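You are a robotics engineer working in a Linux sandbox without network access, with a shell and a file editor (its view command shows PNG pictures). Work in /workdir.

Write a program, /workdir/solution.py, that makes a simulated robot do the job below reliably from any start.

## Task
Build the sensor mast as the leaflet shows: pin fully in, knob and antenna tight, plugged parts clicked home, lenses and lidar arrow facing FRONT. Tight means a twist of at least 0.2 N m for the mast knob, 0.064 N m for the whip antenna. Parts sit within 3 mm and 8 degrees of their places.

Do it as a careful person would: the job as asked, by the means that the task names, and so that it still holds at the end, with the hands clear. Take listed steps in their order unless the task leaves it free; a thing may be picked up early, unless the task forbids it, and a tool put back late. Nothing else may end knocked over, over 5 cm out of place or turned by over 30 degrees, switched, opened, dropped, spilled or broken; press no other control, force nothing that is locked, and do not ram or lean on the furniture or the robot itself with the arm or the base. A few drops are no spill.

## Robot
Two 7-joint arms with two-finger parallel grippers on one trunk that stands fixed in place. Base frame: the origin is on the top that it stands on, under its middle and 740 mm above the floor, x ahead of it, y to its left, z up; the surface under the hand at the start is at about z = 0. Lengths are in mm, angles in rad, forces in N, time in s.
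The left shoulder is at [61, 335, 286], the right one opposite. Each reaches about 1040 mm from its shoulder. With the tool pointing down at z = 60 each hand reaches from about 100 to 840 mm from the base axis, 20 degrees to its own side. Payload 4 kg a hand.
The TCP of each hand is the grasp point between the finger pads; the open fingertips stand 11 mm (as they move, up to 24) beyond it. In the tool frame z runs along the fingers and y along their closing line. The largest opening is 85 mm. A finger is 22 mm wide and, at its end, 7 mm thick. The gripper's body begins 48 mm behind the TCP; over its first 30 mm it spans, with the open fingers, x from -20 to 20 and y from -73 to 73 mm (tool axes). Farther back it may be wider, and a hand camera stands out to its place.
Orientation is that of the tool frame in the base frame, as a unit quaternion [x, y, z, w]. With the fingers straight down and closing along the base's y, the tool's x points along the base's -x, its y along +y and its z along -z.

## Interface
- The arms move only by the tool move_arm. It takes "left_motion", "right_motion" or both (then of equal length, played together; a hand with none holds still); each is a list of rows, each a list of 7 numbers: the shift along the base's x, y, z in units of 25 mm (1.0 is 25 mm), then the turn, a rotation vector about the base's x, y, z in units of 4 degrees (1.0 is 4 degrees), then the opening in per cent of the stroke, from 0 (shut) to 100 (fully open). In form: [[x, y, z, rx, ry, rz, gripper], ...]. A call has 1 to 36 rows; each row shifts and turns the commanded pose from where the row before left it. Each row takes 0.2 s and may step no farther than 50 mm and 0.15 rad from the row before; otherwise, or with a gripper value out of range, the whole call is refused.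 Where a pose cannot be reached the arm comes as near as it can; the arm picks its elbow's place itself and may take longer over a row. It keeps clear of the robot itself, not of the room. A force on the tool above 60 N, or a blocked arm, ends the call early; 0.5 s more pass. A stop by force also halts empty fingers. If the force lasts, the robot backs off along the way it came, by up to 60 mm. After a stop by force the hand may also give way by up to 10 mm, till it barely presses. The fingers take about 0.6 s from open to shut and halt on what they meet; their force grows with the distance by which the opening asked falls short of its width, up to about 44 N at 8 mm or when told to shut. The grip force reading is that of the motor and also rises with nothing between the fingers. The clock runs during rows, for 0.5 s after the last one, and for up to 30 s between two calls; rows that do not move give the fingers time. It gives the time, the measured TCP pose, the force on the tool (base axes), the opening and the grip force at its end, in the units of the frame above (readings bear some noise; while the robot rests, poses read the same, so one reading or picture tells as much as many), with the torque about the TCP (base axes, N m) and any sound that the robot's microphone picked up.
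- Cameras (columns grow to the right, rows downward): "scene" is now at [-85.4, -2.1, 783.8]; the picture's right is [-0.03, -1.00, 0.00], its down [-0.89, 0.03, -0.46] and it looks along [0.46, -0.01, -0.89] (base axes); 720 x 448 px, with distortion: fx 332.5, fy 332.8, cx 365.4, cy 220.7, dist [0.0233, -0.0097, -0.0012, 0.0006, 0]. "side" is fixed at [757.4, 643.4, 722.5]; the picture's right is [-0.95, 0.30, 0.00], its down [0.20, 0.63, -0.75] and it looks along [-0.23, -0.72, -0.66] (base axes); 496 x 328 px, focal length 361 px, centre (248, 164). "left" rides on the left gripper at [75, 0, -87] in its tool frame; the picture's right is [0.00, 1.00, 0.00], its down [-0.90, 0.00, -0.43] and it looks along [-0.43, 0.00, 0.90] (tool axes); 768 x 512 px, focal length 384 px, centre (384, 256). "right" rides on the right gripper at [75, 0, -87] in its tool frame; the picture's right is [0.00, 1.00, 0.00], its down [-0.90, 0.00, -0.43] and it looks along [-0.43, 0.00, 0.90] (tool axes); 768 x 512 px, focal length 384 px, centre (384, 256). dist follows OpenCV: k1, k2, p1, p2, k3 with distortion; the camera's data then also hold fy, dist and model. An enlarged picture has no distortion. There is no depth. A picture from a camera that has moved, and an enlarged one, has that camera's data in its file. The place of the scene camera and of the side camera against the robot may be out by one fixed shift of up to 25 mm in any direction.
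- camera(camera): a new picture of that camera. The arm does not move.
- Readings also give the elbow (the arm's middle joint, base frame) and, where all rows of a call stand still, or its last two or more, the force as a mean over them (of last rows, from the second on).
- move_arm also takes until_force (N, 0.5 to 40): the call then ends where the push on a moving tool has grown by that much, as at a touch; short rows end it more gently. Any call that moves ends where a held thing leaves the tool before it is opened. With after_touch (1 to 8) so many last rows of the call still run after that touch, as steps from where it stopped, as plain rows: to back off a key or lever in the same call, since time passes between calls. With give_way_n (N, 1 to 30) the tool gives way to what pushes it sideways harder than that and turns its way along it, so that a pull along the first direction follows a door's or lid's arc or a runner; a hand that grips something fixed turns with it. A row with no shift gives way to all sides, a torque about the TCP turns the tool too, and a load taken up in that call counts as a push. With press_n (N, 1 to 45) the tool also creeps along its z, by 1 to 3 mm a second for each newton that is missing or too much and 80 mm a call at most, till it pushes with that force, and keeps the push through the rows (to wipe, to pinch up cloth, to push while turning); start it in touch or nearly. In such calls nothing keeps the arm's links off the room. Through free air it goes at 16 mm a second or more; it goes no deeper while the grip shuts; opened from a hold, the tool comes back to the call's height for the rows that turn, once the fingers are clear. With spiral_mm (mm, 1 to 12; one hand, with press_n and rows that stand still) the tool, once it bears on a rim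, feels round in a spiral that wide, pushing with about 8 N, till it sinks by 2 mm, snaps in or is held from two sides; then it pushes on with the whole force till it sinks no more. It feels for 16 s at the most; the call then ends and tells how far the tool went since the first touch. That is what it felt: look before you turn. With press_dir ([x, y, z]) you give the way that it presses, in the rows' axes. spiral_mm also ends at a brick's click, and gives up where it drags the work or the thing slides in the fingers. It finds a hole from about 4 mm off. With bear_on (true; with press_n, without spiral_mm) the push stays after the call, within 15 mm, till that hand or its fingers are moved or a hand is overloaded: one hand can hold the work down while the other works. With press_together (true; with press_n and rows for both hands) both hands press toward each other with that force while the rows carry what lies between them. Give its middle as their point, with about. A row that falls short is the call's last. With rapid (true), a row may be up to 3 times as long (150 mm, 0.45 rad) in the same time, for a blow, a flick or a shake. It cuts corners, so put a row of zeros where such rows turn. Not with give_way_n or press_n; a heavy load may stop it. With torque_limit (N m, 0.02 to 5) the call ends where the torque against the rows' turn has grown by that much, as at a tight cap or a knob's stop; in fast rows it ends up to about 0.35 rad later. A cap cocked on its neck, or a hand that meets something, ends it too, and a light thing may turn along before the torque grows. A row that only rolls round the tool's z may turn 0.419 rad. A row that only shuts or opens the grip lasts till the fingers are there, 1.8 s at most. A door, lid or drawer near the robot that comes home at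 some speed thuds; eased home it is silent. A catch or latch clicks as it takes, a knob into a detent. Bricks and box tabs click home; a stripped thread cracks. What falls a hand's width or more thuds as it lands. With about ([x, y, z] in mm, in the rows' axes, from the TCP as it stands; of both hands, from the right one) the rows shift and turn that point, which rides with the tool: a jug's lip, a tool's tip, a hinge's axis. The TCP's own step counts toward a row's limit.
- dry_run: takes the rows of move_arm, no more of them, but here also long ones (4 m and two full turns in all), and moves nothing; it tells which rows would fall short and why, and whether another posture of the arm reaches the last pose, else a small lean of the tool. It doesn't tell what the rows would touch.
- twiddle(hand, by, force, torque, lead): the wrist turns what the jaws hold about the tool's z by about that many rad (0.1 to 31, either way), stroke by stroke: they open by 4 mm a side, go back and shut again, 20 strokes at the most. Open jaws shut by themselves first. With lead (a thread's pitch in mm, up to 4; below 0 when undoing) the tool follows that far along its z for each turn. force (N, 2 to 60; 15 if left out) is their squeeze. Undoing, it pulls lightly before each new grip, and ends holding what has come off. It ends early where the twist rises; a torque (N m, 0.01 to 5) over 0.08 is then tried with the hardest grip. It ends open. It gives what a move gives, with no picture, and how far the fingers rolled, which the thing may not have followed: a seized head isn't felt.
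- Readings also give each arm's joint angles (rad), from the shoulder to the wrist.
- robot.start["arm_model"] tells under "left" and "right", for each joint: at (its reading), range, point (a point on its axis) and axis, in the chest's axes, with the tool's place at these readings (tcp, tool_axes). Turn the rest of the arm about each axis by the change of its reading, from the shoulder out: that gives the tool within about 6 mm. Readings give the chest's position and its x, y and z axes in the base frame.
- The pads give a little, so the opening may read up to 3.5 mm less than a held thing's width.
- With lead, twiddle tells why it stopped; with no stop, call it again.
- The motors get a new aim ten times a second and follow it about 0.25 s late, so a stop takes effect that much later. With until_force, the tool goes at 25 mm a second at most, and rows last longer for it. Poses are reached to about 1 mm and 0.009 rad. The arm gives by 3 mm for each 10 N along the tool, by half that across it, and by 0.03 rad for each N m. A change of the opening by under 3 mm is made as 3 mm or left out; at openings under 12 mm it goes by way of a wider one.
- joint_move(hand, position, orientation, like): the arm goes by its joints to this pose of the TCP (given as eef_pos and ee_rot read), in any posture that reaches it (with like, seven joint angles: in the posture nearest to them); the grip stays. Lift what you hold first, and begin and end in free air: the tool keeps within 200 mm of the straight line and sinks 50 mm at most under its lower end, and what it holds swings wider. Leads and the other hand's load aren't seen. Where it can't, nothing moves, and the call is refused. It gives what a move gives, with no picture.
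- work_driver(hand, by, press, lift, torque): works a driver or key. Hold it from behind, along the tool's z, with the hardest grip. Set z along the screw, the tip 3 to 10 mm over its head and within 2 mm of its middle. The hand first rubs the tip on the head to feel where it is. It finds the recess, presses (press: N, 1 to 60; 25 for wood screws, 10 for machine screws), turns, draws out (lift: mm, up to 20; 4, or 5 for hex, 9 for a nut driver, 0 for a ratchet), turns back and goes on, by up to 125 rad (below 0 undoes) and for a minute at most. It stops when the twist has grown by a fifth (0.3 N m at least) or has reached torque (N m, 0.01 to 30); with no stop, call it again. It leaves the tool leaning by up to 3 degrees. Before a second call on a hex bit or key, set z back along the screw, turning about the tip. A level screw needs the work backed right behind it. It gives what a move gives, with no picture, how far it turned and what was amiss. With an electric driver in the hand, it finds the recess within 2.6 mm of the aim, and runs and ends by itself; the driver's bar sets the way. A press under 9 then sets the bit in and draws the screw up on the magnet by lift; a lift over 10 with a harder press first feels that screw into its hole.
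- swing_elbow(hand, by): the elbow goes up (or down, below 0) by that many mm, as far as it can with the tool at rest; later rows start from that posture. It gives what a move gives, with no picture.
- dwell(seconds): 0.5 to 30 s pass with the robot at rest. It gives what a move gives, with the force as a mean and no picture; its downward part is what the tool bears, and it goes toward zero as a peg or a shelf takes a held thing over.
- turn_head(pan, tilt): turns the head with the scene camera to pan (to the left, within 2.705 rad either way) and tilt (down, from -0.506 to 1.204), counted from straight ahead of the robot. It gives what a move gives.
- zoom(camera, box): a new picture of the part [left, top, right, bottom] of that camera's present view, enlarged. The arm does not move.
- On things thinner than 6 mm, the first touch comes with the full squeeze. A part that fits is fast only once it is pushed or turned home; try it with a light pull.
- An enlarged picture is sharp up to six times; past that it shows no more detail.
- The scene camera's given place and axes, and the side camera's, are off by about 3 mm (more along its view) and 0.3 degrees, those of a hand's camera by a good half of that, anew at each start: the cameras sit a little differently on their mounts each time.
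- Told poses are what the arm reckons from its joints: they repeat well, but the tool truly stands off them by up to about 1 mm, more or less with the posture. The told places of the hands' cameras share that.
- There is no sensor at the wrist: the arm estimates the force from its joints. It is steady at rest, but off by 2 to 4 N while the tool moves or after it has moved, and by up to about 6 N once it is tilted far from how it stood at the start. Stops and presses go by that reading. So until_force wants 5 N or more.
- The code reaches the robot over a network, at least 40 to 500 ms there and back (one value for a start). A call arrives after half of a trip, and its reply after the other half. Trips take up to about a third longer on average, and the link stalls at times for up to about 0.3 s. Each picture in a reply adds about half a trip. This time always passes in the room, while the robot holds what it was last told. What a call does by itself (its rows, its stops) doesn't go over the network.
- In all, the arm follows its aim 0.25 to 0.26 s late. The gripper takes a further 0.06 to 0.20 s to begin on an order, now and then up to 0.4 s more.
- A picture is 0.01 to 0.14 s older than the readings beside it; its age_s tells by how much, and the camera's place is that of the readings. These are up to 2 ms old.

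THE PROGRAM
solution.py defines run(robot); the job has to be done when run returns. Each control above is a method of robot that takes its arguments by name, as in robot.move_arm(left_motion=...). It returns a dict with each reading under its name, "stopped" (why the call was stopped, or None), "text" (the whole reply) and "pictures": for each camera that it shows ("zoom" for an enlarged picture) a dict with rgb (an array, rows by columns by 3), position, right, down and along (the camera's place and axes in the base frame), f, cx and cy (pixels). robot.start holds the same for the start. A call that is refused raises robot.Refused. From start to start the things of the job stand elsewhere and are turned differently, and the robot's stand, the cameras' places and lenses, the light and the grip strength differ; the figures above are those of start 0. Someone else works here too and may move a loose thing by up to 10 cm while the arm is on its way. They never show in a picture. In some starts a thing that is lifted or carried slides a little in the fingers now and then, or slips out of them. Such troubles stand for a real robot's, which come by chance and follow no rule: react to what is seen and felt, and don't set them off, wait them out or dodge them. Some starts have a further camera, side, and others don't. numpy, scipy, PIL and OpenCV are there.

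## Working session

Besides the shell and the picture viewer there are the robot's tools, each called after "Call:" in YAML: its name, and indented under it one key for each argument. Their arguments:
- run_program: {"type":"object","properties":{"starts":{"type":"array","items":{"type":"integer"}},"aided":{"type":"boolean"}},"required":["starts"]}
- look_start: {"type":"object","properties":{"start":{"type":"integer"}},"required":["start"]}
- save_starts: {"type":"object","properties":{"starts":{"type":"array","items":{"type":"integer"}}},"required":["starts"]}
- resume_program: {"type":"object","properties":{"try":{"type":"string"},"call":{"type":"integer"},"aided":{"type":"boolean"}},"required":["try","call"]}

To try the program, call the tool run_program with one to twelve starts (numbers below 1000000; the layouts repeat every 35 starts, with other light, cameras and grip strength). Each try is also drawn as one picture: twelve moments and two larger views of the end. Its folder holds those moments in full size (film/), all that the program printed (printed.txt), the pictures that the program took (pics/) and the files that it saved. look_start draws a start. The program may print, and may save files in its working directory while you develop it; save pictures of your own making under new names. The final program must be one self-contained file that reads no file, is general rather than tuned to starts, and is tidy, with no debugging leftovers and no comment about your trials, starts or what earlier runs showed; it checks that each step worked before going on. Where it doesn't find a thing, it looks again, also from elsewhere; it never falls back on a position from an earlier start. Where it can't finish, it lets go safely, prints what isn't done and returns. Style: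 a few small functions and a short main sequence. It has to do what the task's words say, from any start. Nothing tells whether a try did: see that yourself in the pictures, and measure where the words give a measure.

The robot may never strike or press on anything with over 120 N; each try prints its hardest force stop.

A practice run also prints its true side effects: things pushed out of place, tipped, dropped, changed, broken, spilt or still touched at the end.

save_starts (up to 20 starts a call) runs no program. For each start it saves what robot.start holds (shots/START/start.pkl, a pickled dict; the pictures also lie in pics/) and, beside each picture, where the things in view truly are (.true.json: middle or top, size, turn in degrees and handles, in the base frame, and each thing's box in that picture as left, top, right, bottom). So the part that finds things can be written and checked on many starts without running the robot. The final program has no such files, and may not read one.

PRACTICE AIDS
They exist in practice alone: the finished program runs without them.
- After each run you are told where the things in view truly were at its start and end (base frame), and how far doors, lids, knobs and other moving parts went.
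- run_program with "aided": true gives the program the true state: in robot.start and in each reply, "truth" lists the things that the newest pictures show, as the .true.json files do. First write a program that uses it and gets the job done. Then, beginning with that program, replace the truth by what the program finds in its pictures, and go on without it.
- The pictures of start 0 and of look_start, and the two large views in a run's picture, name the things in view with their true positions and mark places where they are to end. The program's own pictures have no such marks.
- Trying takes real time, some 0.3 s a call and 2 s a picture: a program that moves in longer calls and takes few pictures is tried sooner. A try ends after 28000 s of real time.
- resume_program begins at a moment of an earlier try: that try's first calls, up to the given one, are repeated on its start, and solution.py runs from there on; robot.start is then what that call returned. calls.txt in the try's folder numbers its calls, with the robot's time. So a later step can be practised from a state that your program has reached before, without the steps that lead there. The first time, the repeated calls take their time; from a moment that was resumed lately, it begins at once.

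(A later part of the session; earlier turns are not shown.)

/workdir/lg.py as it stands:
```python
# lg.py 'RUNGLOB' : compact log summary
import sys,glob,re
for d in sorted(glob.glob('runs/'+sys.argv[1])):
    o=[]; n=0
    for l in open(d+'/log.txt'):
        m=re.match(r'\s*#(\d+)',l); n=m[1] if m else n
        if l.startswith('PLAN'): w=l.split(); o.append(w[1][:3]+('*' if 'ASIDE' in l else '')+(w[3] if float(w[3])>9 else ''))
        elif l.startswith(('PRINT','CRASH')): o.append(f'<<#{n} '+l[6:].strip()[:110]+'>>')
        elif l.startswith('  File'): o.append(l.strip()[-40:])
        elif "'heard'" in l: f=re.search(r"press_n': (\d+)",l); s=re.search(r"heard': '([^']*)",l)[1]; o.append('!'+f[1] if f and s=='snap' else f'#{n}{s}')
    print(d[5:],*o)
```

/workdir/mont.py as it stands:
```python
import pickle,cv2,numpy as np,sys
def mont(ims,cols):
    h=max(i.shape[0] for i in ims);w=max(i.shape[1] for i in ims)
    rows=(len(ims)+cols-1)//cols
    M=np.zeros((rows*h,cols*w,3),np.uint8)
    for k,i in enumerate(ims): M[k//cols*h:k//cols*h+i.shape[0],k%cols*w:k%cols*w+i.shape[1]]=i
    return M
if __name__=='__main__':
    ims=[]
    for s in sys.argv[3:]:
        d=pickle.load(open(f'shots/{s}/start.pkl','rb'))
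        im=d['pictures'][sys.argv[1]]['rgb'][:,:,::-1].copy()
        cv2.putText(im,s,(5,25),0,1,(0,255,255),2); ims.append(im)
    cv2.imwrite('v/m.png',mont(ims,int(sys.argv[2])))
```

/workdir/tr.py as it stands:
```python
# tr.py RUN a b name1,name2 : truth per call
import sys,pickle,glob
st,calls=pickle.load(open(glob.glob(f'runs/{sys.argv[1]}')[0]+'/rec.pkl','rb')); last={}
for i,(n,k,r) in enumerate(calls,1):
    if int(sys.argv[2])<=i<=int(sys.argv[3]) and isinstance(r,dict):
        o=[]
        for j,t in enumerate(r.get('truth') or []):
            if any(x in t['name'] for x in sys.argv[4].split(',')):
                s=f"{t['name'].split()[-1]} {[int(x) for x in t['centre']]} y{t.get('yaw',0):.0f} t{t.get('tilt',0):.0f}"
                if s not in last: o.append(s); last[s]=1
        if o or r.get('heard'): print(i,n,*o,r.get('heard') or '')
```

Call:
run_program:
  starts: [56,59,61,64,65,67,68,37,41,46,49,57]
  aided: true

```text
start 56: the program ran to its end; ended at 1371 s after 547 calls; force stops 0; side effects: none; picture: runs/023_start56/film.png
truly, at the start (base frame, mm): square mast middle [695.0, -335.0, 66.0], turned 90.0 degrees; lock pin middle [690.0, -80.0, 28.0], turned 90.0 degrees; sensor deck middle [517.0, -438.0, 30.0], turned 90.0 degrees; mast lidar middle [543.0, -30.0, 35.0], turned -98.0 degrees; mast knob middle [649.0, -337.0, 23.0], turned -13.0 degrees; whip antenna middle [605.0, 90.0, 47.0], turned 90.0 degrees; mast camera middle [704.0, -555.0, 32.0], turned 154.0 degrees; mast camera middle [593.0, 159.0, 32.0], turned 88.0 degrees; head lamp middle [608.0, -516.0, 22.0], turned 88.0 degrees; head lamp middle [490.0, 40.0, 22.0], turned 144.0 degrees; position receiver middle [699.0, 203.0,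 13.0], turned 170.0 degrees; status beacon middle [560.0, 67.0, 22.0], turned -163.0 degrees; mast foot middle [595.0, -200.0, 36.0], turned 90.0 degrees; mast kit board middle [600.0, -200.0, 15.0], turned 90.0 degrees; mast leaflet middle [291.0, -212.0, 133.0], turned 83.0 degrees; duster middle [456.0, -689.0, 17.0], its own corners [[428.0, -722.0, 1.0], [393.0, -599.0, 4.0], [422.0, -599.0, 1.0], [561.0, -733.0, 2.0]], 33% lying open
truly, at the end (base frame, mm): square mast middle [595.0, -200.0, 81.0], turned 89.0 degrees; lock pin middle [603.0, -200.0, 42.0], turned 88.0 degrees; sensor deck middle [581.0, -200.0, 111.0], turned 89.0 degrees; mast lidar middle [548.0, -199.0, 131.0], turned 88.0 degrees; mast knob middle [595.0, -200.0, 138.0], turned -25.0 degrees; whip antenna middle [542.0, -111.0, 153.0], turned 93.0 degrees; mast camera middle [627.0, -283.0, 127.0], turned 89.0 degrees; mast camera middle [630.0, -119.0, 127.0], turned 89.0 degrees; head lamp middle [626.0, -241.0, 124.0], turned 89.0 degrees; head lamp middle [627.0, -161.0, 124.0], turned 89.0 degrees; position receiver middle [552.0, -273.0, 119.0], turned 89.0 degrees; status beacon middle [566.0, -148.0, 130.0], turned 67.0 degrees; duster middle [456.0, -689.0, 17.0], its own corners [[428.0, -722.0, 1.0], [393.0, -599.0, 4.0], [422.0, -599.0, 1.0], [561.0, -733.0, 2.0]], 33% lying open

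start 59: the program ran to its end; ended at 1115 s after 330 calls; force stops 0; side effects: none; picture: runs/023_start59/film.png
truly, at the start (base frame, mm): square mast middle [595.0, -135.0, 66.0], turned 90.0 degrees; lock pin middle [591.0, 120.0, 28.0], turned 90.0 degrees; sensor deck middle [417.0, -238.0, 30.0], turned 90.0 degrees; mast lidar middle [391.0, 198.0, 36.0], turned -116.0 degrees; mast knob middle [530.0, -135.0, 23.0], turned 90.0 degrees; whip antenna middle [505.0, 290.0, 47.0], turned 90.0 degrees; mast camera middle [524.0, -382.0, 21.0], turned 155.0 degrees; mast camera middle [634.0, 253.0, 26.0], turned 144.0 degrees; head lamp middle [547.0, -275.0, 22.0], turned -138.0 degrees; head lamp middle [315.0, 294.0, 18.0], turned -176.0 degrees; position receiver middle [437.0, 383.0, 14.0], turned -54.0 degrees; status beacon middle [550.0, 253.0, 22.0], turned 176.0 degrees; mast foot middle [495.0, 0.0, 36.0], turned 90.0 degrees; mast kit board middle [500.0, 0.0, 15.0], turned 90.0 degrees; mast leaflet middle [183.0, 25.0, 133.0], turned 97.0 degrees
truly, at the end (base frame, mm): square mast middle [494.0, 1.0, 81.0], turned 90.0 degrees; lock pin middle [506.0, 0.0, 42.0], turned 90.0 degrees; sensor deck middle [479.0, 2.0, 111.0], turned 90.0 degrees; mast lidar middle [446.0, 2.0, 130.0], turned 90.0 degrees; mast knob middle [493.0, 2.0, 138.0], turned 95.0 degrees; whip antenna middle [439.0, 91.0, 150.0], turned 50.0 degrees; mast camera middle [524.0, -382.0, 21.0], turned 155.0 degrees; mast camera middle [634.0, 253.0, 26.0], turned 144.0 degrees; head lamp middle [547.0, -275.0, 22.0], turned -138.0 degrees; head lamp middle [315.0, 294.0, 18.0], turned -176.0 degrees; position receiver middle [513.0,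 -137.0, 32.0], turned 7.0 degrees; status beacon middle [463.0, 54.0, 129.0], turned 33.0 degrees; duster middle [356.0, -489.0, 17.0], its own corners [[328.0, -522.0, 1.0], [293.0, -399.0, 4.0], [322.0, -399.0, 1.0], [461.0, -533.0, 2.0]], 33% lying open

start 61: the program ran to its end; ended at 1248 s after 448 calls; force stops 0; side effects: none; picture: runs/023_start61/film.png
truly, at the start (base frame, mm): square mast middle [658.0, -28.0, 66.0], turned 135.0 degrees; lock pin middle [474.0, 149.0, 28.0], turned 135.0 degrees; sensor deck middle [605.0, -227.0, 30.0], turned 135.0 degrees; mast lidar middle [316.0, 85.0, 38.0], turned 47.0 degrees; mast knob middle [627.0, -70.0, 23.0], turned -60.0 degrees; whip antenna middle [293.0, 209.0, 47.0], turned 135.0 degrees; mast camera middle [753.0, -196.0, 32.0], turned -8.0 degrees; mast camera middle [324.0, 333.0, 32.0], turned -99.0 degrees; head lamp middle [798.0, -231.0, 11.0], turned 2.0 degrees; head lamp middle [377.0, 200.0, 22.0], turned -40.0 degrees; position receiver middle [196.0, 74.0, 24.0], turned 153.0 degrees; status beacon middle [190.0, 186.0, 22.0], turned -44.0 degrees; mast leaflet middle [269.0, -224.0, 133.0], turned 137.0 degrees; mast foot middle [491.0, -4.0, 36.0], turned 135.0 degrees; mast kit board middle [495.0, 0.0, 15.0], turned 135.0 degrees
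truly, at the end (base frame, mm): square mast middle [491.0, -3.0, 81.0], turned 135.0 degrees; lock pin middle [497.0, 2.0, 42.0], turned 134.0 degrees; sensor deck middle [482.0, -13.0, 111.0], turned 135.0 degrees; mast lidar middle [458.0, -37.0, 131.0], turned 135.0 degrees; mast knob middle [491.0, -3.0, 138.0], turned -86.0 degrees; whip antenna middle [391.0, 21.0, 153.0], turned 119.0 degrees; mast camera middle [573.0, -38.0, 127.0], turned 135.0 degrees; mast camera middle [458.0, 78.0, 127.0], turned 136.0 degrees; head lamp middle [486.0, 47.0, 124.0], turned 135.0 degrees; head lamp middle [542.0, -10.0, 124.0], turned 134.0 degrees; position receiver middle [514.0, -86.0, 119.0], turned 134.0 degrees; status beacon middle [434.0, 12.0, 130.0], turned 110.0 degrees

start 64: the program ran to its end; ended at 1065 s after 428 calls; force stops 0; side effects: none; picture: runs/023_start64/film.png
truly, at the start (base frame, mm): square mast middle [658.0, -28.0, 66.0], turned 135.0 degrees; lock pin middle [474.0, 149.0, 28.0], turned 135.0 degrees; sensor deck middle [605.0, -227.0, 30.0], turned 135.0 degrees; mast lidar middle [311.0, 64.0, 38.0], turned 135.0 degrees; mast knob middle [612.0, -74.0, 23.0], turned 135.0 degrees; whip antenna middle [293.0, 209.0, 47.0], turned 135.0 degrees; mast camera middle [737.0, -134.0, 32.0], turned -115.0 degrees; mast camera middle [374.0, 332.0, 32.0], turned 112.0 degrees; head lamp middle [838.0, -198.0, 11.0], turned 76.0 degrees; head lamp middle [198.0, 196.0, 22.0], turned 131.0 degrees; position receiver middle [238.0, 95.0, 24.0], turned -46.0 degrees; status beacon middle [508.0, 212.0, 22.0], turned 108.0 degrees; mast leaflet middle [262.0, -215.0, 133.0], turned 145.0 degrees; mast foot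 middle [491.0, -4.0, 36.0], turned 135.0 degrees; mast kit board middle [495.0, 0.0, 15.0], turned 135.0 degrees
truly, at the end (base frame, mm): square mast middle [491.0, -4.0, 81.0], turned 135.0 degrees; lock pin middle [497.0, 2.0, 42.0], turned 135.0 degrees; sensor deck middle [481.0, -13.0, 111.0], turned 135.0 degrees; mast lidar middle [458.0, -37.0, 131.0], turned 135.0 degrees; mast knob middle [491.0, -4.0, 138.0], turned 139.0 degrees; whip antenna middle [391.0, 21.0, 153.0], turned 122.0 degrees; mast camera middle [573.0, -39.0, 127.0], turned 135.0 degrees; mast camera middle [458.0, 78.0, 127.0], turned 134.0 degrees; head lamp middle [542.0, -10.0, 124.0], turned 135.0 degrees; head lamp middle [486.0, 47.0, 124.0], turned 134.0 degrees; position receiver middle [513.0, -86.0, 119.0], turned -46.0 degrees; status beacon middle [434.0, 12.0, 130.0], turned 72.0 degrees

start 65: the program ran to its end; ended at 1165 s after 462 calls; force stops 0; side effects: none; picture: runs/023_start65/film.png
truly, at the start (base frame, mm): square mast middle [635.0, 295.0, 66.0], turned -180.0 degrees; lock pin middle [380.0, 291.0, 28.0], turned 180.0 degrees; sensor deck middle [738.0, 117.0, 30.0], turned -180.0 degrees; mast lidar middle [325.0, 115.0, 38.0], turned 180.0 degrees; mast knob middle [635.0, 230.0, 23.0], turned -180.0 degrees; whip antenna middle [210.0, 205.0, 47.0], turned -180.0 degrees; mast camera middle [768.0, 305.0, 32.0], turned 90.0 degrees; mast camera middle [58.0, 233.0, 21.0], turned -65.0 degrees; head lamp middle [748.0, 359.0, 22.0], turned 78.0 degrees; head lamp middle [197.0, 388.0, 13.0], turned 93.0 degrees; position receiver middle [267.0, 219.0, 24.0], turned 78.0 degrees; status beacon middle [179.0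, 160.0, 22.0], turned -66.0 degrees; mast leaflet middle [419.0, -105.0, 133.0], turned -172.0 degrees; mast foot middle [500.0, 195.0, 36.0], turned 180.0 degrees; mast kit board middle [500.0, 200.0, 15.0], turned 180.0 degrees
truly, at the end (base frame, mm): square mast middle [500.0, 195.0, 81.0], turned 180.0 degrees; lock pin middle [500.0, 203.0, 42.0], turned 179.0 degrees; sensor deck middle [500.0, 181.0, 111.0], turned 180.0 degrees; mast lidar middle [500.0, 147.0, 131.0], turned 180.0 degrees; mast knob middle [500.0, 195.0, 138.0], turned 140.0 degrees; whip antenna middle [412.0, 141.0, 153.0], turned 137.0 degrees; mast camera middle [582.0, 228.0, 127.0], turned 179.0 degrees; mast camera middle [418.0, 229.0, 127.0], turned 180.0 degrees; head lamp middle [540.0, 226.0, 124.0], turned -180.0 degrees; head lamp middle [460.0, 226.0, 124.0], turned -179.0 degrees; position receiver middle [574.0, 152.0, 119.0], turned 180.0 degrees; status beacon middle [448.0, 165.0, 130.0], turned 127.0 degrees

start 67: the program ran to its end; ended at 1153 s after 455 calls; force stops 0; side effects: none; picture: runs/023_start67/film.png
truly, at the start (base frame, mm): square mast middle [658.0, -28.0, 66.0], turned 135.0 degrees; lock pin middle [474.0, 149.0, 28.0], turned 135.0 degrees; sensor deck middle [605.0, -227.0, 30.0], turned 135.0 degrees; mast lidar middle [311.0, 64.0, 38.0], turned 135.0 degrees; mast knob middle [599.0, -87.0, 23.0], turned -156.0 degrees; whip antenna middle [293.0, 209.0, 47.0], turned 135.0 degrees; mast camera middle [785.0, -187.0, 32.0], turned 151.0 degrees; mast camera middle [355.0, 309.0, 33.0], turned 26.0 degrees; head lamp middle [697.0, -127.0, 22.0], turned -56.0 degrees; head lamp middle [278.0, 281.0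, 22.0], turned 122.0 degrees; position receiver middle [445.0, 190.0, 24.0], turned 120.0 degrees; status beacon middle [354.0, 115.0, 22.0], turned -41.0 degrees; mast leaflet middle [312.0, -241.0, 133.0], turned 139.0 degrees; mast foot middle [491.0, -4.0, 36.0], turned 135.0 degrees; mast kit board middle [495.0, 0.0, 15.0], turned 135.0 degrees
truly, at the end (base frame, mm): square mast middle [492.0, -4.0, 81.0], turned 135.0 degrees; lock pin middle [497.0, 2.0, 42.0], turned 135.0 degrees; sensor deck middle [482.0, -14.0, 111.0], turned 135.0 degrees; mast lidar middle [459.0, -37.0, 131.0], turned 135.0 degrees; mast knob middle [492.0, -4.0, 138.0], turned -160.0 degrees; whip antenna middle [391.0, 20.0, 153.0], turned 125.0 degrees; mast camera middle [574.0, -38.0, 127.0], turned 133.0 degrees; mast camera middle [457.0, 78.0, 127.0], turned 134.0 degrees; head lamp middle [542.0, -10.0, 124.0], turned 135.0 degrees; head lamp middle [486.0, 47.0, 124.0], turned 135.0 degrees; position receiver middle [515.0, -86.0, 119.0], turned 137.0 degrees; status beacon middle [434.0, 12.0, 130.0], turned 87.0 degrees

start 68: the program ran to its end; ended at 1275 s after 469 calls; force stops 0; side effects: none; picture: runs/023_start68/film.png
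truly, at the start (base frame, mm): square mast middle [587.0, -28.0, 66.0], turned 135.0 degrees; lock pin middle [403.0, 149.0, 28.0], turned 135.0 degrees; sensor deck middle [574.0, -199.0, 28.0], turned -137.0 degrees; mast lidar middle [240.0, 64.0, 38.0], turned 135.0 degrees; mast knob middle [541.0, -74.0, 23.0], turned 135.0 degrees; whip antenna middle [223.0, 209.0, 47.0], turned 135.0 degrees; mast camera middle [769.0, -243.0, 18.0], turned 55.0 degrees; mast camera middle [112.0, 139.0, 32.0], turned -19.0 degrees; head lamp middle [671.0, -67.0, 22.0], turned -122.0 degrees; head lamp middle [301.0, 278.0, 22.0], turned 117.0 degrees; position receiver middle [238.0, 370.0, 13.0], turned 138.0 degrees; status beacon middle [142.0, 94.0, 22.0], turned -158.0 degrees; mast leaflet middle [211.0, -194.0, 133.0], turned 135.0 degrees; mast foot middle [421.0, -4.0, 36.0], turned 135.0 degrees; mast kit board middle [424.0, 0.0, 15.0], turned 135.0 degrees
truly, at the end (base frame, mm): square mast middle [421.0, -4.0, 81.0], turned 136.0 degrees; lock pin middle [426.0, 2.0, 42.0], turned 135.0 degrees; sensor deck middle [411.0, -14.0, 111.0], turned 135.0 degrees; mast lidar middle [388.0, -37.0, 131.0], turned 135.0 degrees; mast knob middle [421.0, -4.0, 138.0], turned 109.0 degrees; whip antenna middle [320.0, 20.0, 153.0], turned 102.0 degrees; mast camera middle [386.0, 78.0, 127.0], turned 135.0 degrees; mast camera middle [503.0, -38.0, 127.0], turned 134.0 degrees; head lamp middle [471.0, -10.0, 124.0], turned 136.0 degrees; head lamp middle [415.0, 47.0, 124.0], turned 135.0 degrees; position receiver middle [444.0, -86.0, 119.0], turned 134.0 degrees; status beacon middle [363.0, 11.0, 130.0], turned -36.0 degrees

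start 37: the program ran to its end; ended at 1176 s after 451 calls; force stops 0; side effects: none; picture: runs/023_start37/film.png
truly, at the start (base frame, mm): square mast middle [658.0, -28.0, 66.0], turned 135.0 degrees; lock pin middle [474.0, 149.0, 28.0], turned 135.0 degrees; sensor deck middle [605.0, -227.0, 30.0], turned 135.0 degrees; mast lidar middle [324.0, 27.0, 36.0], turned 172.0 degrees; mast knob middle [612.0, -74.0, 23.0], turned 135.0 degrees; whip antenna middle [293.0, 209.0, 47.0], turned 135.0 degrees; mast camera middle [776.0, -68.0, 32.0], turned -75.0 degrees; mast camera middle [405.0, 112.0, 32.0], turned 150.0 degrees; head lamp middle [821.0, -227.0, 11.0], turned -23.0 degrees; head lamp middle [381.0, 259.0, 22.0], turned -173.0 degrees; position receiver middle [282.0, 111.0, 24.0], turned 124.0 degrees; status beacon middle [146.0, 144.0, 22.0], turned 135.0 degrees; mast leaflet middle [244.0, -175.0, 133.0], turned 132.0 degrees; mast foot middle [491.0, -4.0, 36.0], turned 135.0 degrees; mast kit board middle [495.0, 0.0, 15.0], turned 135.0 degrees
truly, at the end (base frame, mm): square mast middle [491.0, -4.0, 81.0], turned 134.0 degrees; lock pin middle [497.0, 2.0, 42.0], turned 134.0 degrees; sensor deck middle [481.0, -13.0, 111.0], turned 134.0 degrees; mast lidar middle [457.0, -36.0, 131.0], turned 135.0 degrees; mast knob middle [491.0, -4.0, 138.0], turned 141.0 degrees; whip antenna middle [391.0, 22.0, 153.0], turned 121.0 degrees; mast camera middle [573.0, -39.0, 127.0], turned 134.0 degrees; mast camera middle [458.0, 79.0, 127.0], turned 134.0 degrees; head lamp middle [542.0, -10.0, 124.0], turned 134.0 degrees; head lamp middle [486.0, 47.0, 124.0], turned 135.0 degrees; position receiver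 middle [513.0, -86.0, 119.0], turned -136.0 degrees; status beacon middle [433.0, 13.0, 130.0], turned 69.0 degrees

start 41: the program ran to its end; ended at 1319 s after 481 calls; force stops 0; side effects: none; picture: runs/023_start41/film.png
truly, at the start (base frame, mm): square mast middle [635.0, 295.0, 66.0], turned -180.0 degrees; lock pin middle [380.0, 291.0, 28.0], turned -180.0 degrees; sensor deck middle [738.0, 117.0, 30.0], turned -180.0 degrees; mast lidar middle [367.0, 131.0, 36.0], turned 155.0 degrees; mast knob middle [650.0, 246.0, 23.0], turned -15.0 degrees; whip antenna middle [210.0, 205.0, 47.0], turned -180.0 degrees; mast camera middle [779.0, 266.0, 32.0], turned -170.0 degrees; mast camera middle [273.0, 199.0, 32.0], turned 177.0 degrees; head lamp middle [747.0, 328.0, 22.0], turned 84.0 degrees; head lamp middle [173.0, 56.0, 22.0], turned -21.0 degrees; position receiver middle [294.0, 262.0, 24.0], turned -21.0 degrees; status beacon middle [107.0, 154.0, 11.0], turned -175.0 degrees; mast leaflet middle [421.0, -89.0, 133.0], turned -178.0 degrees; mast foot middle [500.0, 195.0, 36.0], turned -180.0 degrees; mast kit board middle [500.0, 200.0, 15.0], turned -180.0 degrees
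truly, at the end (base frame, mm): square mast middle [500.0, 195.0, 81.0], turned 180.0 degrees; lock pin middle [500.0, 203.0, 42.0], turned 179.0 degrees; sensor deck middle [499.0, 180.0, 111.0], turned 179.0 degrees; mast lidar middle [499.0, 147.0, 131.0], turned 179.0 degrees; mast knob middle [500.0, 195.0, 138.0], turned -40.0 degrees; whip antenna middle [411.0, 142.0, 153.0], turned 179.0 degrees; mast camera middle [582.0, 226.0, 127.0], turned 179.0 degrees; mast camera middle [418.0, 229.0, 127.0], turned 178.0 degrees; head lamp middle [460.0, 227.0, 124.0], turned 179.0 degrees; head lamp middle [540.0, 225.0, 124.0], turned 180.0 degrees; position receiver middle [573.0, 151.0, 119.0], turned -91.0 degrees; status beacon middle [447.0, 165.0, 130.0], turned 97.0 degrees

start 46: the program ran to its end; ended at 1179 s after 458 calls; force stops 0; side effects: none; picture: runs/023_start46/film.png
truly, at the start (base frame, mm): square mast middle [695.0, -335.0, 66.0], turned 90.0 degrees; lock pin middle [691.0, -80.0, 28.0], turned 90.0 degrees; sensor deck middle [517.0, -438.0, 30.0], turned 90.0 degrees; mast lidar middle [515.0, -25.0, 38.0], turned 90.0 degrees; mast knob middle [640.0, -323.0, 23.0], turned -103.0 degrees; whip antenna middle [605.0, 90.0, 47.0], turned 90.0 degrees; mast camera middle [718.0, -591.0, 21.0], turned -25.0 degrees; mast camera middle [745.0, -10.0, 32.0], turned -49.0 degrees; head lamp middle [639.0, -542.0, 22.0], turned 56.0 degrees; head lamp middle [558.0, 169.0, 19.0], turned 80.0 degrees; position receiver middle [463.0, 183.0, 14.0], turned -154.0 degrees; status beacon middle [506.0, 61.0, 22.0], turned -8.0 degrees; mast foot middle [595.0, -200.0, 36.0], turned 90.0 degrees; mast kit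 board middle [600.0, -200.0, 15.0], turned 90.0 degrees; mast leaflet middle [287.0, -214.0, 133.0], turned 88.0 degrees; duster middle [456.0, -689.0, 17.0], its own corners [[428.0, -722.0, 1.0], [393.0, -599.0, 4.0], [422.0, -599.0, 1.0], [561.0, -733.0, 2.0]], 33% lying open
truly, at the end (base frame, mm): square mast middle [595.0, -200.0, 81.0], turned 90.0 degrees; lock pin middle [603.0, -200.0, 42.0], turned 88.0 degrees; sensor deck middle [581.0, -200.0, 111.0], turned 89.0 degrees; mast lidar middle [548.0, -200.0, 131.0], turned 89.0 degrees; mast knob middle [595.0, -200.0, 138.0], turned -130.0 degrees; whip antenna middle [543.0, -111.0, 153.0], turned 90.0 degrees; mast camera middle [628.0, -282.0, 127.0], turned 90.0 degrees; mast camera middle [630.0, -118.0, 127.0], turned 89.0 degrees; head lamp middle [626.0, -240.0, 124.0], turned 89.0 degrees; head lamp middle [627.0, -160.0, 124.0], turned 89.0 degrees; position receiver middle [552.0, -273.0, 119.0], turned 178.0 degrees; status beacon middle [566.0, -148.0, 130.0], turned -124.0 degrees; duster middle [456.0, -689.0, 17.0], its own corners [[428.0, -722.0, 1.0], [393.0, -599.0, 4.0], [422.0, -599.0, 1.0], [561.0, -733.0, 2.0]], 33% lying open

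start 49: the program ran to its end; ended at 1211 s after 446 calls; force stops 0; side effects: none; picture: runs/023_start49/film.png
truly, at the start (base frame, mm): square mast middle [587.0, -28.0, 66.0], turned 135.0 degrees; lock pin middle [403.0, 149.0, 28.0], turned 135.0 degrees; sensor deck middle [534.0, -227.0, 30.0], turned 135.0 degrees; mast lidar middle [280.0, 46.0, 35.0], turned -106.0 degrees; mast knob middle [531.0, -84.0, 23.0], turned 86.0 degrees; whip antenna middle [223.0, 209.0, 47.0], turned 135.0 degrees; mast camera middle [756.0, -116.0, 32.0], turned 35.0 degrees; mast camera middle [105.0, 114.0, 32.0], turned -98.0 degrees; head lamp middle [671.0, -241.0, 22.0], turned 44.0 degrees; head lamp middle [347.0, 121.0, 22.0], turned -123.0 degrees; position receiver middle [156.0, 194.0, 24.0], turned 10.0 degrees; status beacon middle [318.0, 256.0, 22.0], turned -70.0 degrees; mast leaflet middle [271.0, -247.0, 133.0], turned 137.0 degrees; mast foot middle [421.0, -4.0, 36.0], turned 135.0 degrees; mast kit board middle [424.0, 0.0, 15.0], turned 135.0 degrees
truly, at the end (base frame, mm): square mast middle [421.0, -4.0, 81.0], turned 136.0 degrees; lock pin middle [426.0, 2.0, 42.0], turned 134.0 degrees; sensor deck middle [411.0, -14.0, 111.0], turned 136.0 degrees; mast lidar middle [388.0, -38.0, 131.0], turned 136.0 degrees; mast knob middle [421.0, -4.0, 138.0], turned 67.0 degrees; whip antenna middle [320.0, 19.0, 153.0], turned 95.0 degrees; mast camera middle [385.0, 78.0, 127.0], turned 136.0 degrees; mast camera middle [503.0, -37.0, 127.0], turned 136.0 degrees; head lamp middle [471.0, -9.0, 124.0], turned 136.0 degrees; head lamp middle [414.0, 47.0, 124.0], turned 136.0 degrees; position receiver middle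 [444.0, -85.0, 119.0], turned -45.0 degrees; status beacon middle [363.0, 11.0, 130.0], turned 47.0 degrees

start 57: the program ran to its end; ended at 1094 s after 424 calls; force stops 0; side effects: none; picture: runs/023_start57/film.png
truly, at the start (base frame, mm): square mast middle [658.0, -28.0, 66.0], turned 135.0 degrees; lock pin middle [474.0, 149.0, 28.0], turned 135.0 degrees; sensor deck middle [605.0, -227.0, 30.0], turned 135.0 degrees; mast lidar middle [336.0, 38.0, 37.0], turned 119.0 degrees; mast knob middle [636.0, -78.0, 23.0], turned 13.0 degrees; whip antenna middle [294.0, 209.0, 47.0], turned 135.0 degrees; mast camera middle [808.0, -248.0, 21.0], turned 28.0 degrees; mast camera middle [191.0, 129.0, 33.0], turned -134.0 degrees; head lamp middle [702.0, -117.0, 22.0], turned -144.0 degrees; head lamp middle [251.0, 224.0, 22.0], turned 156.0 degrees; position receiver middle [296.0, 116.0, 24.0], turned 160.0 degrees; status beacon middle [338.0, 227.0, 22.0], turned 91.0 degrees; mast leaflet middle [288.0, -222.0, 133.0], turned 142.0 degrees; mast foot middle [491.0, -4.0, 36.0], turned 135.0 degrees; mast kit board middle [495.0, 0.0, 15.0], turned 135.0 degrees
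truly, at the end (base frame, mm): square mast middle [491.0, -4.0, 81.0], turned 135.0 degrees; lock pin middle [497.0, 2.0, 42.0], turned 134.0 degrees; sensor deck middle [481.0, -13.0, 111.0], turned 134.0 degrees; mast lidar middle [457.0, -37.0, 131.0], turned 134.0 degrees; mast knob middle [491.0, -4.0, 138.0], turned 13.0 degrees; whip antenna middle [391.0, 22.0, 153.0], turned 102.0 degrees; mast camera middle [458.0, 79.0, 127.0], turned 135.0 degrees; mast camera middle [572.0, -39.0, 127.0], turned 133.0 degrees; head lamp middle [542.0, -10.0, 124.0], turned 135.0 degrees; head lamp middle [486.0, 47.0, 124.0], turned 133.0 degrees; position receiver middle [513.0, -86.0, 119.0], turned 134.0 degrees; status beacon middle [433.0, 13.0, 130.0], turned 157.0 degrees
```

```bash
cd /workdir; python lg.py '023_*' | cut -c1-260; grep -c . o1.txt; grep FAIL o1.txt
```

```text
023_start37 mas pin dec kno ant lid bea* bea !20 rec !33 lam !20 lam <<#303 lamp: it no longer lies where it was>> lam*9.4 lam !20 cam !20 cam* cam !20 <<#448 The sensor mast is built.>>
023_start41 mas pin dec kno ant lid bea <<#193 beacon: no free way for the left arm>> bea !20 rec !27 lam* lam !12 lam* lam !20 cam !33 cam !27 <<#478 The sensor mast is built.>>
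023_start46 mas pin dec kno* kno ant lid bea*9.1 bea !27 rec !27 lam !20 lam* lam !12 cam* cam !33 cam !20 <<#455 The sensor mast is built.>>
023_start49 mas pin dec <<#88 deck: it slipped out of the fingers>> dec kno ant lid bea* bea !20 rec !27 lam !20 lam* lam !20 cam !33 cam !33 <<#443 The sensor mast is built.>>
023_start56 mas <<#36 mast: it slid in the fingers>> mas pin dec <<#126 deck: it slipped out of the fingers>> dec kno ant <<#200 antenna: it slipped out of the fingers>> ant lid bea !20 rec !20 lam !20 lam* lam !20 cam !33 cam #460thud <<#460 camera: it slippe
023_start57 mas pin dec kno ant lid bea <<#181 beacon: it no longer lies where it was>> bea !20 rec !33 lam !20 lam*10.2 lam !27 cam !27 cam !33 <<#421 The sensor mast is built.>>
023_start59 mas pin dec kno ant lid bea !20 rec #206thud <<#206 receiver: it slipped out of the fingers>> rec*9.6 rec* rec <<#268 receiver: it no longer lies where it was>> recinf <<#284 receiver: there is no room to grip it>> recinf <<#298 receiver: there is 
023_start61 mas pin dec kno ant lid bea !20 rec !33 lam*14.1 lam !20 lam* lam !27 cam #359thud <<#359 camera: it slipped out of the fingers>> cam !27 cam !20 <<#445 The sensor mast is built.>>
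023_start64 mas pin dec kno ant lid bea !27 rec !33 lam !20 lam*11.9 lam* lam !20 cam !39 cam !33 <<#425 The sensor mast is built.>>
023_start65 mas pin dec kno ant lid bea !12 rec !20 lam* lam !20 lam* lam !20 cam*10.2 cam* cam !20 cam !20 <<#459 The sensor mast is built.>>
023_start67 mas pin dec kno ant lid bea* bea !10 rec !33 lam* lam !20 lam* lam !27 cam !33 cam !39 <<#452 The sensor mast is built.>>
023_start68 mas pin dec kno ant lid bea* bea <<#201 beacon: it no longer lies where it was>> bea !27 rec !27 lam !20 lam* lam !27 cam !33 cam* cam !33 <<#466 The sensor mast is built.>>
146
142 L0 mast z11 [-47. -74.] up [1. 0. 0.] FAIL 29s
144 L10 lamp z11 [177. -55.] up [ 0.   0.5 -0.9] FAIL 15s
145 L18 receiver z11 [96. 35.] up [-0.  0. -1.] FAIL 22s
151 L25 lidar z26 [-42.  34.] up [0. 0. 1.] FAIL 35s
170 L27 lamp z11 [-29. -97.] up [0.  0.8 0.6] FAIL 21s
178 L19 lamp z114 [74. 13.] up [-0.  0. -1.] FAIL 29s
180 L8 beacon z11 [146.  42.] up [ 1.  -0.1 -0. ] FAIL 21s
206 L18 camera z11 [-101.  -20.] up [0.  0.6 0.8] FAIL 22s
207 L3 knob z26 [-49.  25.] up [-0.8 -0.6  0. ] FAIL 9s
209 L24 knob z26 [-46.  -6.] up [ 0.5 -0.7  0.5] FAIL 10s
210 L9 lamp z11 [-201. -133.] up [0.  0.8 0.6] FAIL 15s
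215 L30 camera z11 [-99. -21.] up [ 0.   0.4 -0.9] FAIL 21s
226 L31 lamp z26 [-56.  13.] up [0. 0. 1.] FAIL 16s
229 L18 camera z0 [-386. -103.] up [ 0.   0.4 -0.9] FAIL 24s
234 L15 lamp z11 [171. -82.] up [ 0.   0.5 -0.9] FAIL 14s
241 L15 deck z11 [-53. 122.] up [-0.  0. -1.] FAIL 25s
```

```bash
cd /workdir && grep -n "PLAN\|PRINT" runs/023_start59/log.txt | cut -c1-200; python tr.py 023_start59 0 330 deck | awk '{k=$4" "$5" "$6" "$7" "$8; if(k!=p)print; p=k}' | tail -40
```

```text
24:PLAN mast cost 0.4 right  w 25 tilts 10 10 tip [-2 0 55] cpu 1.3
50:PLAN pin cost 2.0 left  w 17 tilts 10 10 tip [0 -7 20] cpu 3.4
74:PLAN deck cost 1.2 right  w 32 tilts 0 0 tip [0 0 1] cpu 1.8
101:PLAN knob cost 1.0 right  w 29 tilts 0 0 tip [0 0 9] cpu 1.7
129:PLAN antenna cost 0.2 left  w 16.5 tilts 0 0 tip [0 0 13] cpu 3.3
153:PLAN lidar cost 0.8 left  w 48 tilts 11 30 tip [2 -4 9] cpu 2.7
182:PLAN beacon cost 3.7 left  w 22 tilts 42 50 tip [0 0 20] cpu 2.5
208:PLAN receiver cost 1.9 left  w 42 tilts 16 11 tip [0 1 4] cpu 1.1
218:PRINT receiver: it slipped out of the fingers
233:PLAN receiver cost 9.6 right ASIDE w 42 tilts 40 40 tip [0 -3 10] cpu 19.2
259:PLAN receiver cost 6.5 right ASIDE w 42 tilts 0 0 tip [0 12 8] cpu 8.5
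278:PLAN receiver cost 4.7 left  w 42 tilts 40 51 tip [0 -0 8] cpu 0.9
288:PRINT receiver: it no longer lies where it was
305:PLAN receiver cost inf cpu 18.3
306:PRINT receiver: there is no room to grip it
321:PLAN receiver cost inf cpu 18.2
322:PRINT receiver: there is no room to grip it
337:PLAN receiver cost inf cpu 18.2
338:PRINT receiver: there is no room to grip it
353:PLAN receiver cost inf cpu 19.1
354:PRINT receiver: there is no room to grip it
355:PRINT Not finished: gave up on the receiver. Still loose: ['lamp', 'lamp', 'camera', 'camera', 'receiver']
1 move_arm deck [417, -238, 30] y90 t0 
79 move_arm deck [416, -238, 30] y90 t0 
80 move_arm deck [417, -239, 75] y90 t0 
81 joint_move deck [448, -119, 173] y90 t0 
82 joint_move deck [480, -1, 173] y90 t0 
84 move_arm deck [320, -1, 173] y90 t0 
85 camera deck [321, -1, 173] y90 t0 
88 move_arm deck [480, -1, 155] y90 t0 
89 move_arm deck [481, 0, 111] y90 t0 
91 move_arm deck [481, 0, 111] y90 t2 
113 move_arm deck [480, -1, 111] y90 t3 
115 twiddle deck [481, 1, 111] y89 t2 
116 twiddle deck [481, 1, 111] y90 t0 
138 twiddle deck [481, 0, 111] y89 t0 
163 move_arm deck [480, 0, 111] y91 t1 
164 move_arm deck [480, 0, 111] y90 t1 
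187 move_arm deck [480, 1, 111] y90 t1 
188 move_arm deck [479, 2, 111] y90 t2 
189 move_arm deck [479, 3, 111] y90 t2 snap
206 joint_move thud
```

```bash
cd /workdir && sed -n '259,306p' runs/023_start59/log.txt | cut -c1-150 | grep -v "joint " ; python tr.py 023_start59 200 290 receiver | awk '{k=$4" "$5" "$6" "$7" "$8; if(k!=p)print; p=k}' | tail -22; cat im.py | head -20
```

```text
PLAN receiver cost 6.5 right ASIDE w 42 tilts 0 0 tip [0 12 8] cpu 8.5
  #245 t830 r move_ [0.0 0.0 0.0]  p [531.8 -171.8 172.4] F [0 -1 1] w 49.6  {'M': [-0.08, -0.69, 1.02]}
   fit101 pick receiver m0.90 n239 d [-0.3 1.0 0.0] [0.0 0.0 0.0] mid [520.2 -201.1 31.4] tilt [90]
  #248 t842 r move_ [-0.3 1.0 -20.0]  p [520.0 -198.5 76.9] F [0 -1 0] w 49.6  
  #249 t844 r move_ [-0.0 0.0 -35.0] {'until_force': 14} p [520.2 -198.2 41.3] F [2 -1 1] w 49.6  
  #250 t846 r move_ [0.0 0.0 0.0]  p [520.3 -198.3 42.3] F [2 -1 2] w 41.9  {'M': [1.78, -0.8, 1.41]}
  #251 t849 r move_ [0.0 0.0 45.0] {'until_force': 20} p [520.4 -198.2 87.0] F [0 -0 -1] w 41.9  
   fit102 sight_load receiver m0.81 n221 d [-0.1 -0.1 0.2] [-0.1 0.0 0.1] mid [520.5 -200.9 77.5] tilt [90]
   fit103 sight_load receiver m0.85 n1 d [0.1 0.1 -0.4] [-0.3 -0.1 -0.2] mid [520.8 -200.9 77.8] tilt [90]
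  #254 t860 r move_ [0.1 0.0 -32.8] {'until_force': 9} p [517.7 -201.2 55.9] F [2 -0 1] w 41.9  
  #255 t863 r move_ [0.0 0.0 -20.0] {'until_force': 7} p [517.6 -201.0 42.1] F [-0 -0 1] w 41.9 stopped in row 14 (right hand): touch 
  #256 t864 r move_ [0.0 0.0 0.0]  p [517.7 -201.0 42.1] F [0 0 1] w 50.9  {'M': [0.39, 0.01, 0.78]}
  #257 t866 r move_ [0.0 0.0 55.0]  p [517.4 -201.3 97.0] F [1 -0 -0] w 50.9  
   fit104 settle receiver m0.91 n452 d [0.0 0.0 -0.0] [-0.0 0.0 0.0] mid [520.6 -201.3 32.2] tilt [90]
   fit106 inspect receiver m0.91 n1 d [0.3 -0.3 0.8] [90.3 0.2 0.1] mid [520.6 -201.3 32.2] tilt [90]
PLAN receiver cost 4.7 left  w 42 tilts 40 51 tip [0 -0 8] cpu 0.9
  #262 t877 l move_ [0.0 0.0 0.0]  p [380.1 569.6 430.4] F [1 2 0] w 50.4  {'M': [1.31, 1.59, 0.36]}
    TRUTH position receiver [513 -137 32] 7.0 90
   fit108 pick receiver m0.01 n254 d [0.0 0.0 0.0] [0.0 0.0 0.2] mid [520.6 -201.4 32.2] tilt [90]
PRINT receiver: it no longer lies where it was
   fit109 find_large_things leaflet m0.86 n1 d [-0.5 12.2 0.5] [0.0 -0.0 -0.1] mid [182.8 26.7 132.2] tilt [0]
   fit111 find_again board m0.93 n1 d [-1.1 1.5 -0.6] [0.0 0.0 0.0] mid [499.5 0.2 6.3] tilt [0]
   fit113 find_again deck m0.70 n1 d [-1.0 0.7 -0.3] [0.0 -0.0 0.0] mid [478.8 1.1 111.2] tilt [2]
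STOCK 4 lamp[547 -276 21] lamp[315 296 17] camera[635 255 24] camera[524 -383 25] receiver[514 -137 32]
   fit115 settle receiver m0.87 n535 d [-0.0 0.0 -0.0] [0.0 -0.0 0.0] mid [513.8 -137.0 32.6] tilt [90]
   fit117 inspect receiver m0.87 n1 d [0.1 -0.2 0.6] [-85.6 -26.0 -0.7] mid [513.8 -137.0 32.6] tilt [90]
PLAN receiver cost inf cpu 18.3
PRINT receiver: there is no room to grip it
200 joint_move receiver [437, 383, 14] y-54 t6 
204 move_arm receiver [437, 383, 14] y-54 t7 
205 move_arm receiver [437, 384, 59] y-54 t7 
206 joint_move receiver [449, 191, 27] y3 t170 thud
230 move_arm receiver [449, 192, 27] y3 t170 
231 move_arm receiver [449, 191, 72] y3 t170 
232 joint_move receiver [449, 191, 241] y3 t170 
233 joint_move receiver [477, -15, 235] y-58 t129 
234 joint_move receiver [520, -201, 237] y19 t90 
235 joint_move receiver [520, -201, 76] y43 t90 
236 zoom receiver [520, -201, 76] y39 t90 
237 move_arm receiver [520, -201, 46] y-81 t91 
238 move_arm receiver [520, -201, 32] y-81 t91 
239 move_arm receiver [520, -202, 32] y-40 t90 
250 move_arm receiver [520, -202, 32] y-179 t90 
251 move_arm receiver [520, -202, 77] y-177 t90 
252 joint_move receiver [521, -201, 78] y-137 t90 
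254 move_arm receiver [521, -201, 46] y-138 t90 
255 move_arm receiver [521, -201, 32] y-140 t90 
256 move_arm receiver [521, -201, 32] y0 t90 
268 joint_move receiver [513, -137, 32] y7 t90 
# im.py RUN 'range(..)' [cols] -> v/m.png of fit overlays
import sys,pickle,cv2,glob
from mont import mont
I=pickle.load(open((glob.glob(f'runs/{sys.argv[1]}'))[0]+'/ims.pkl','rb')); cv2.imwrite('v/m.png',mont([cv2.imdecode(I[i],1) for i in eval(sys.argv[2]) if i<len(I)],int(sys.argv[3]) if len(sys.argv)>3 else 6))
```

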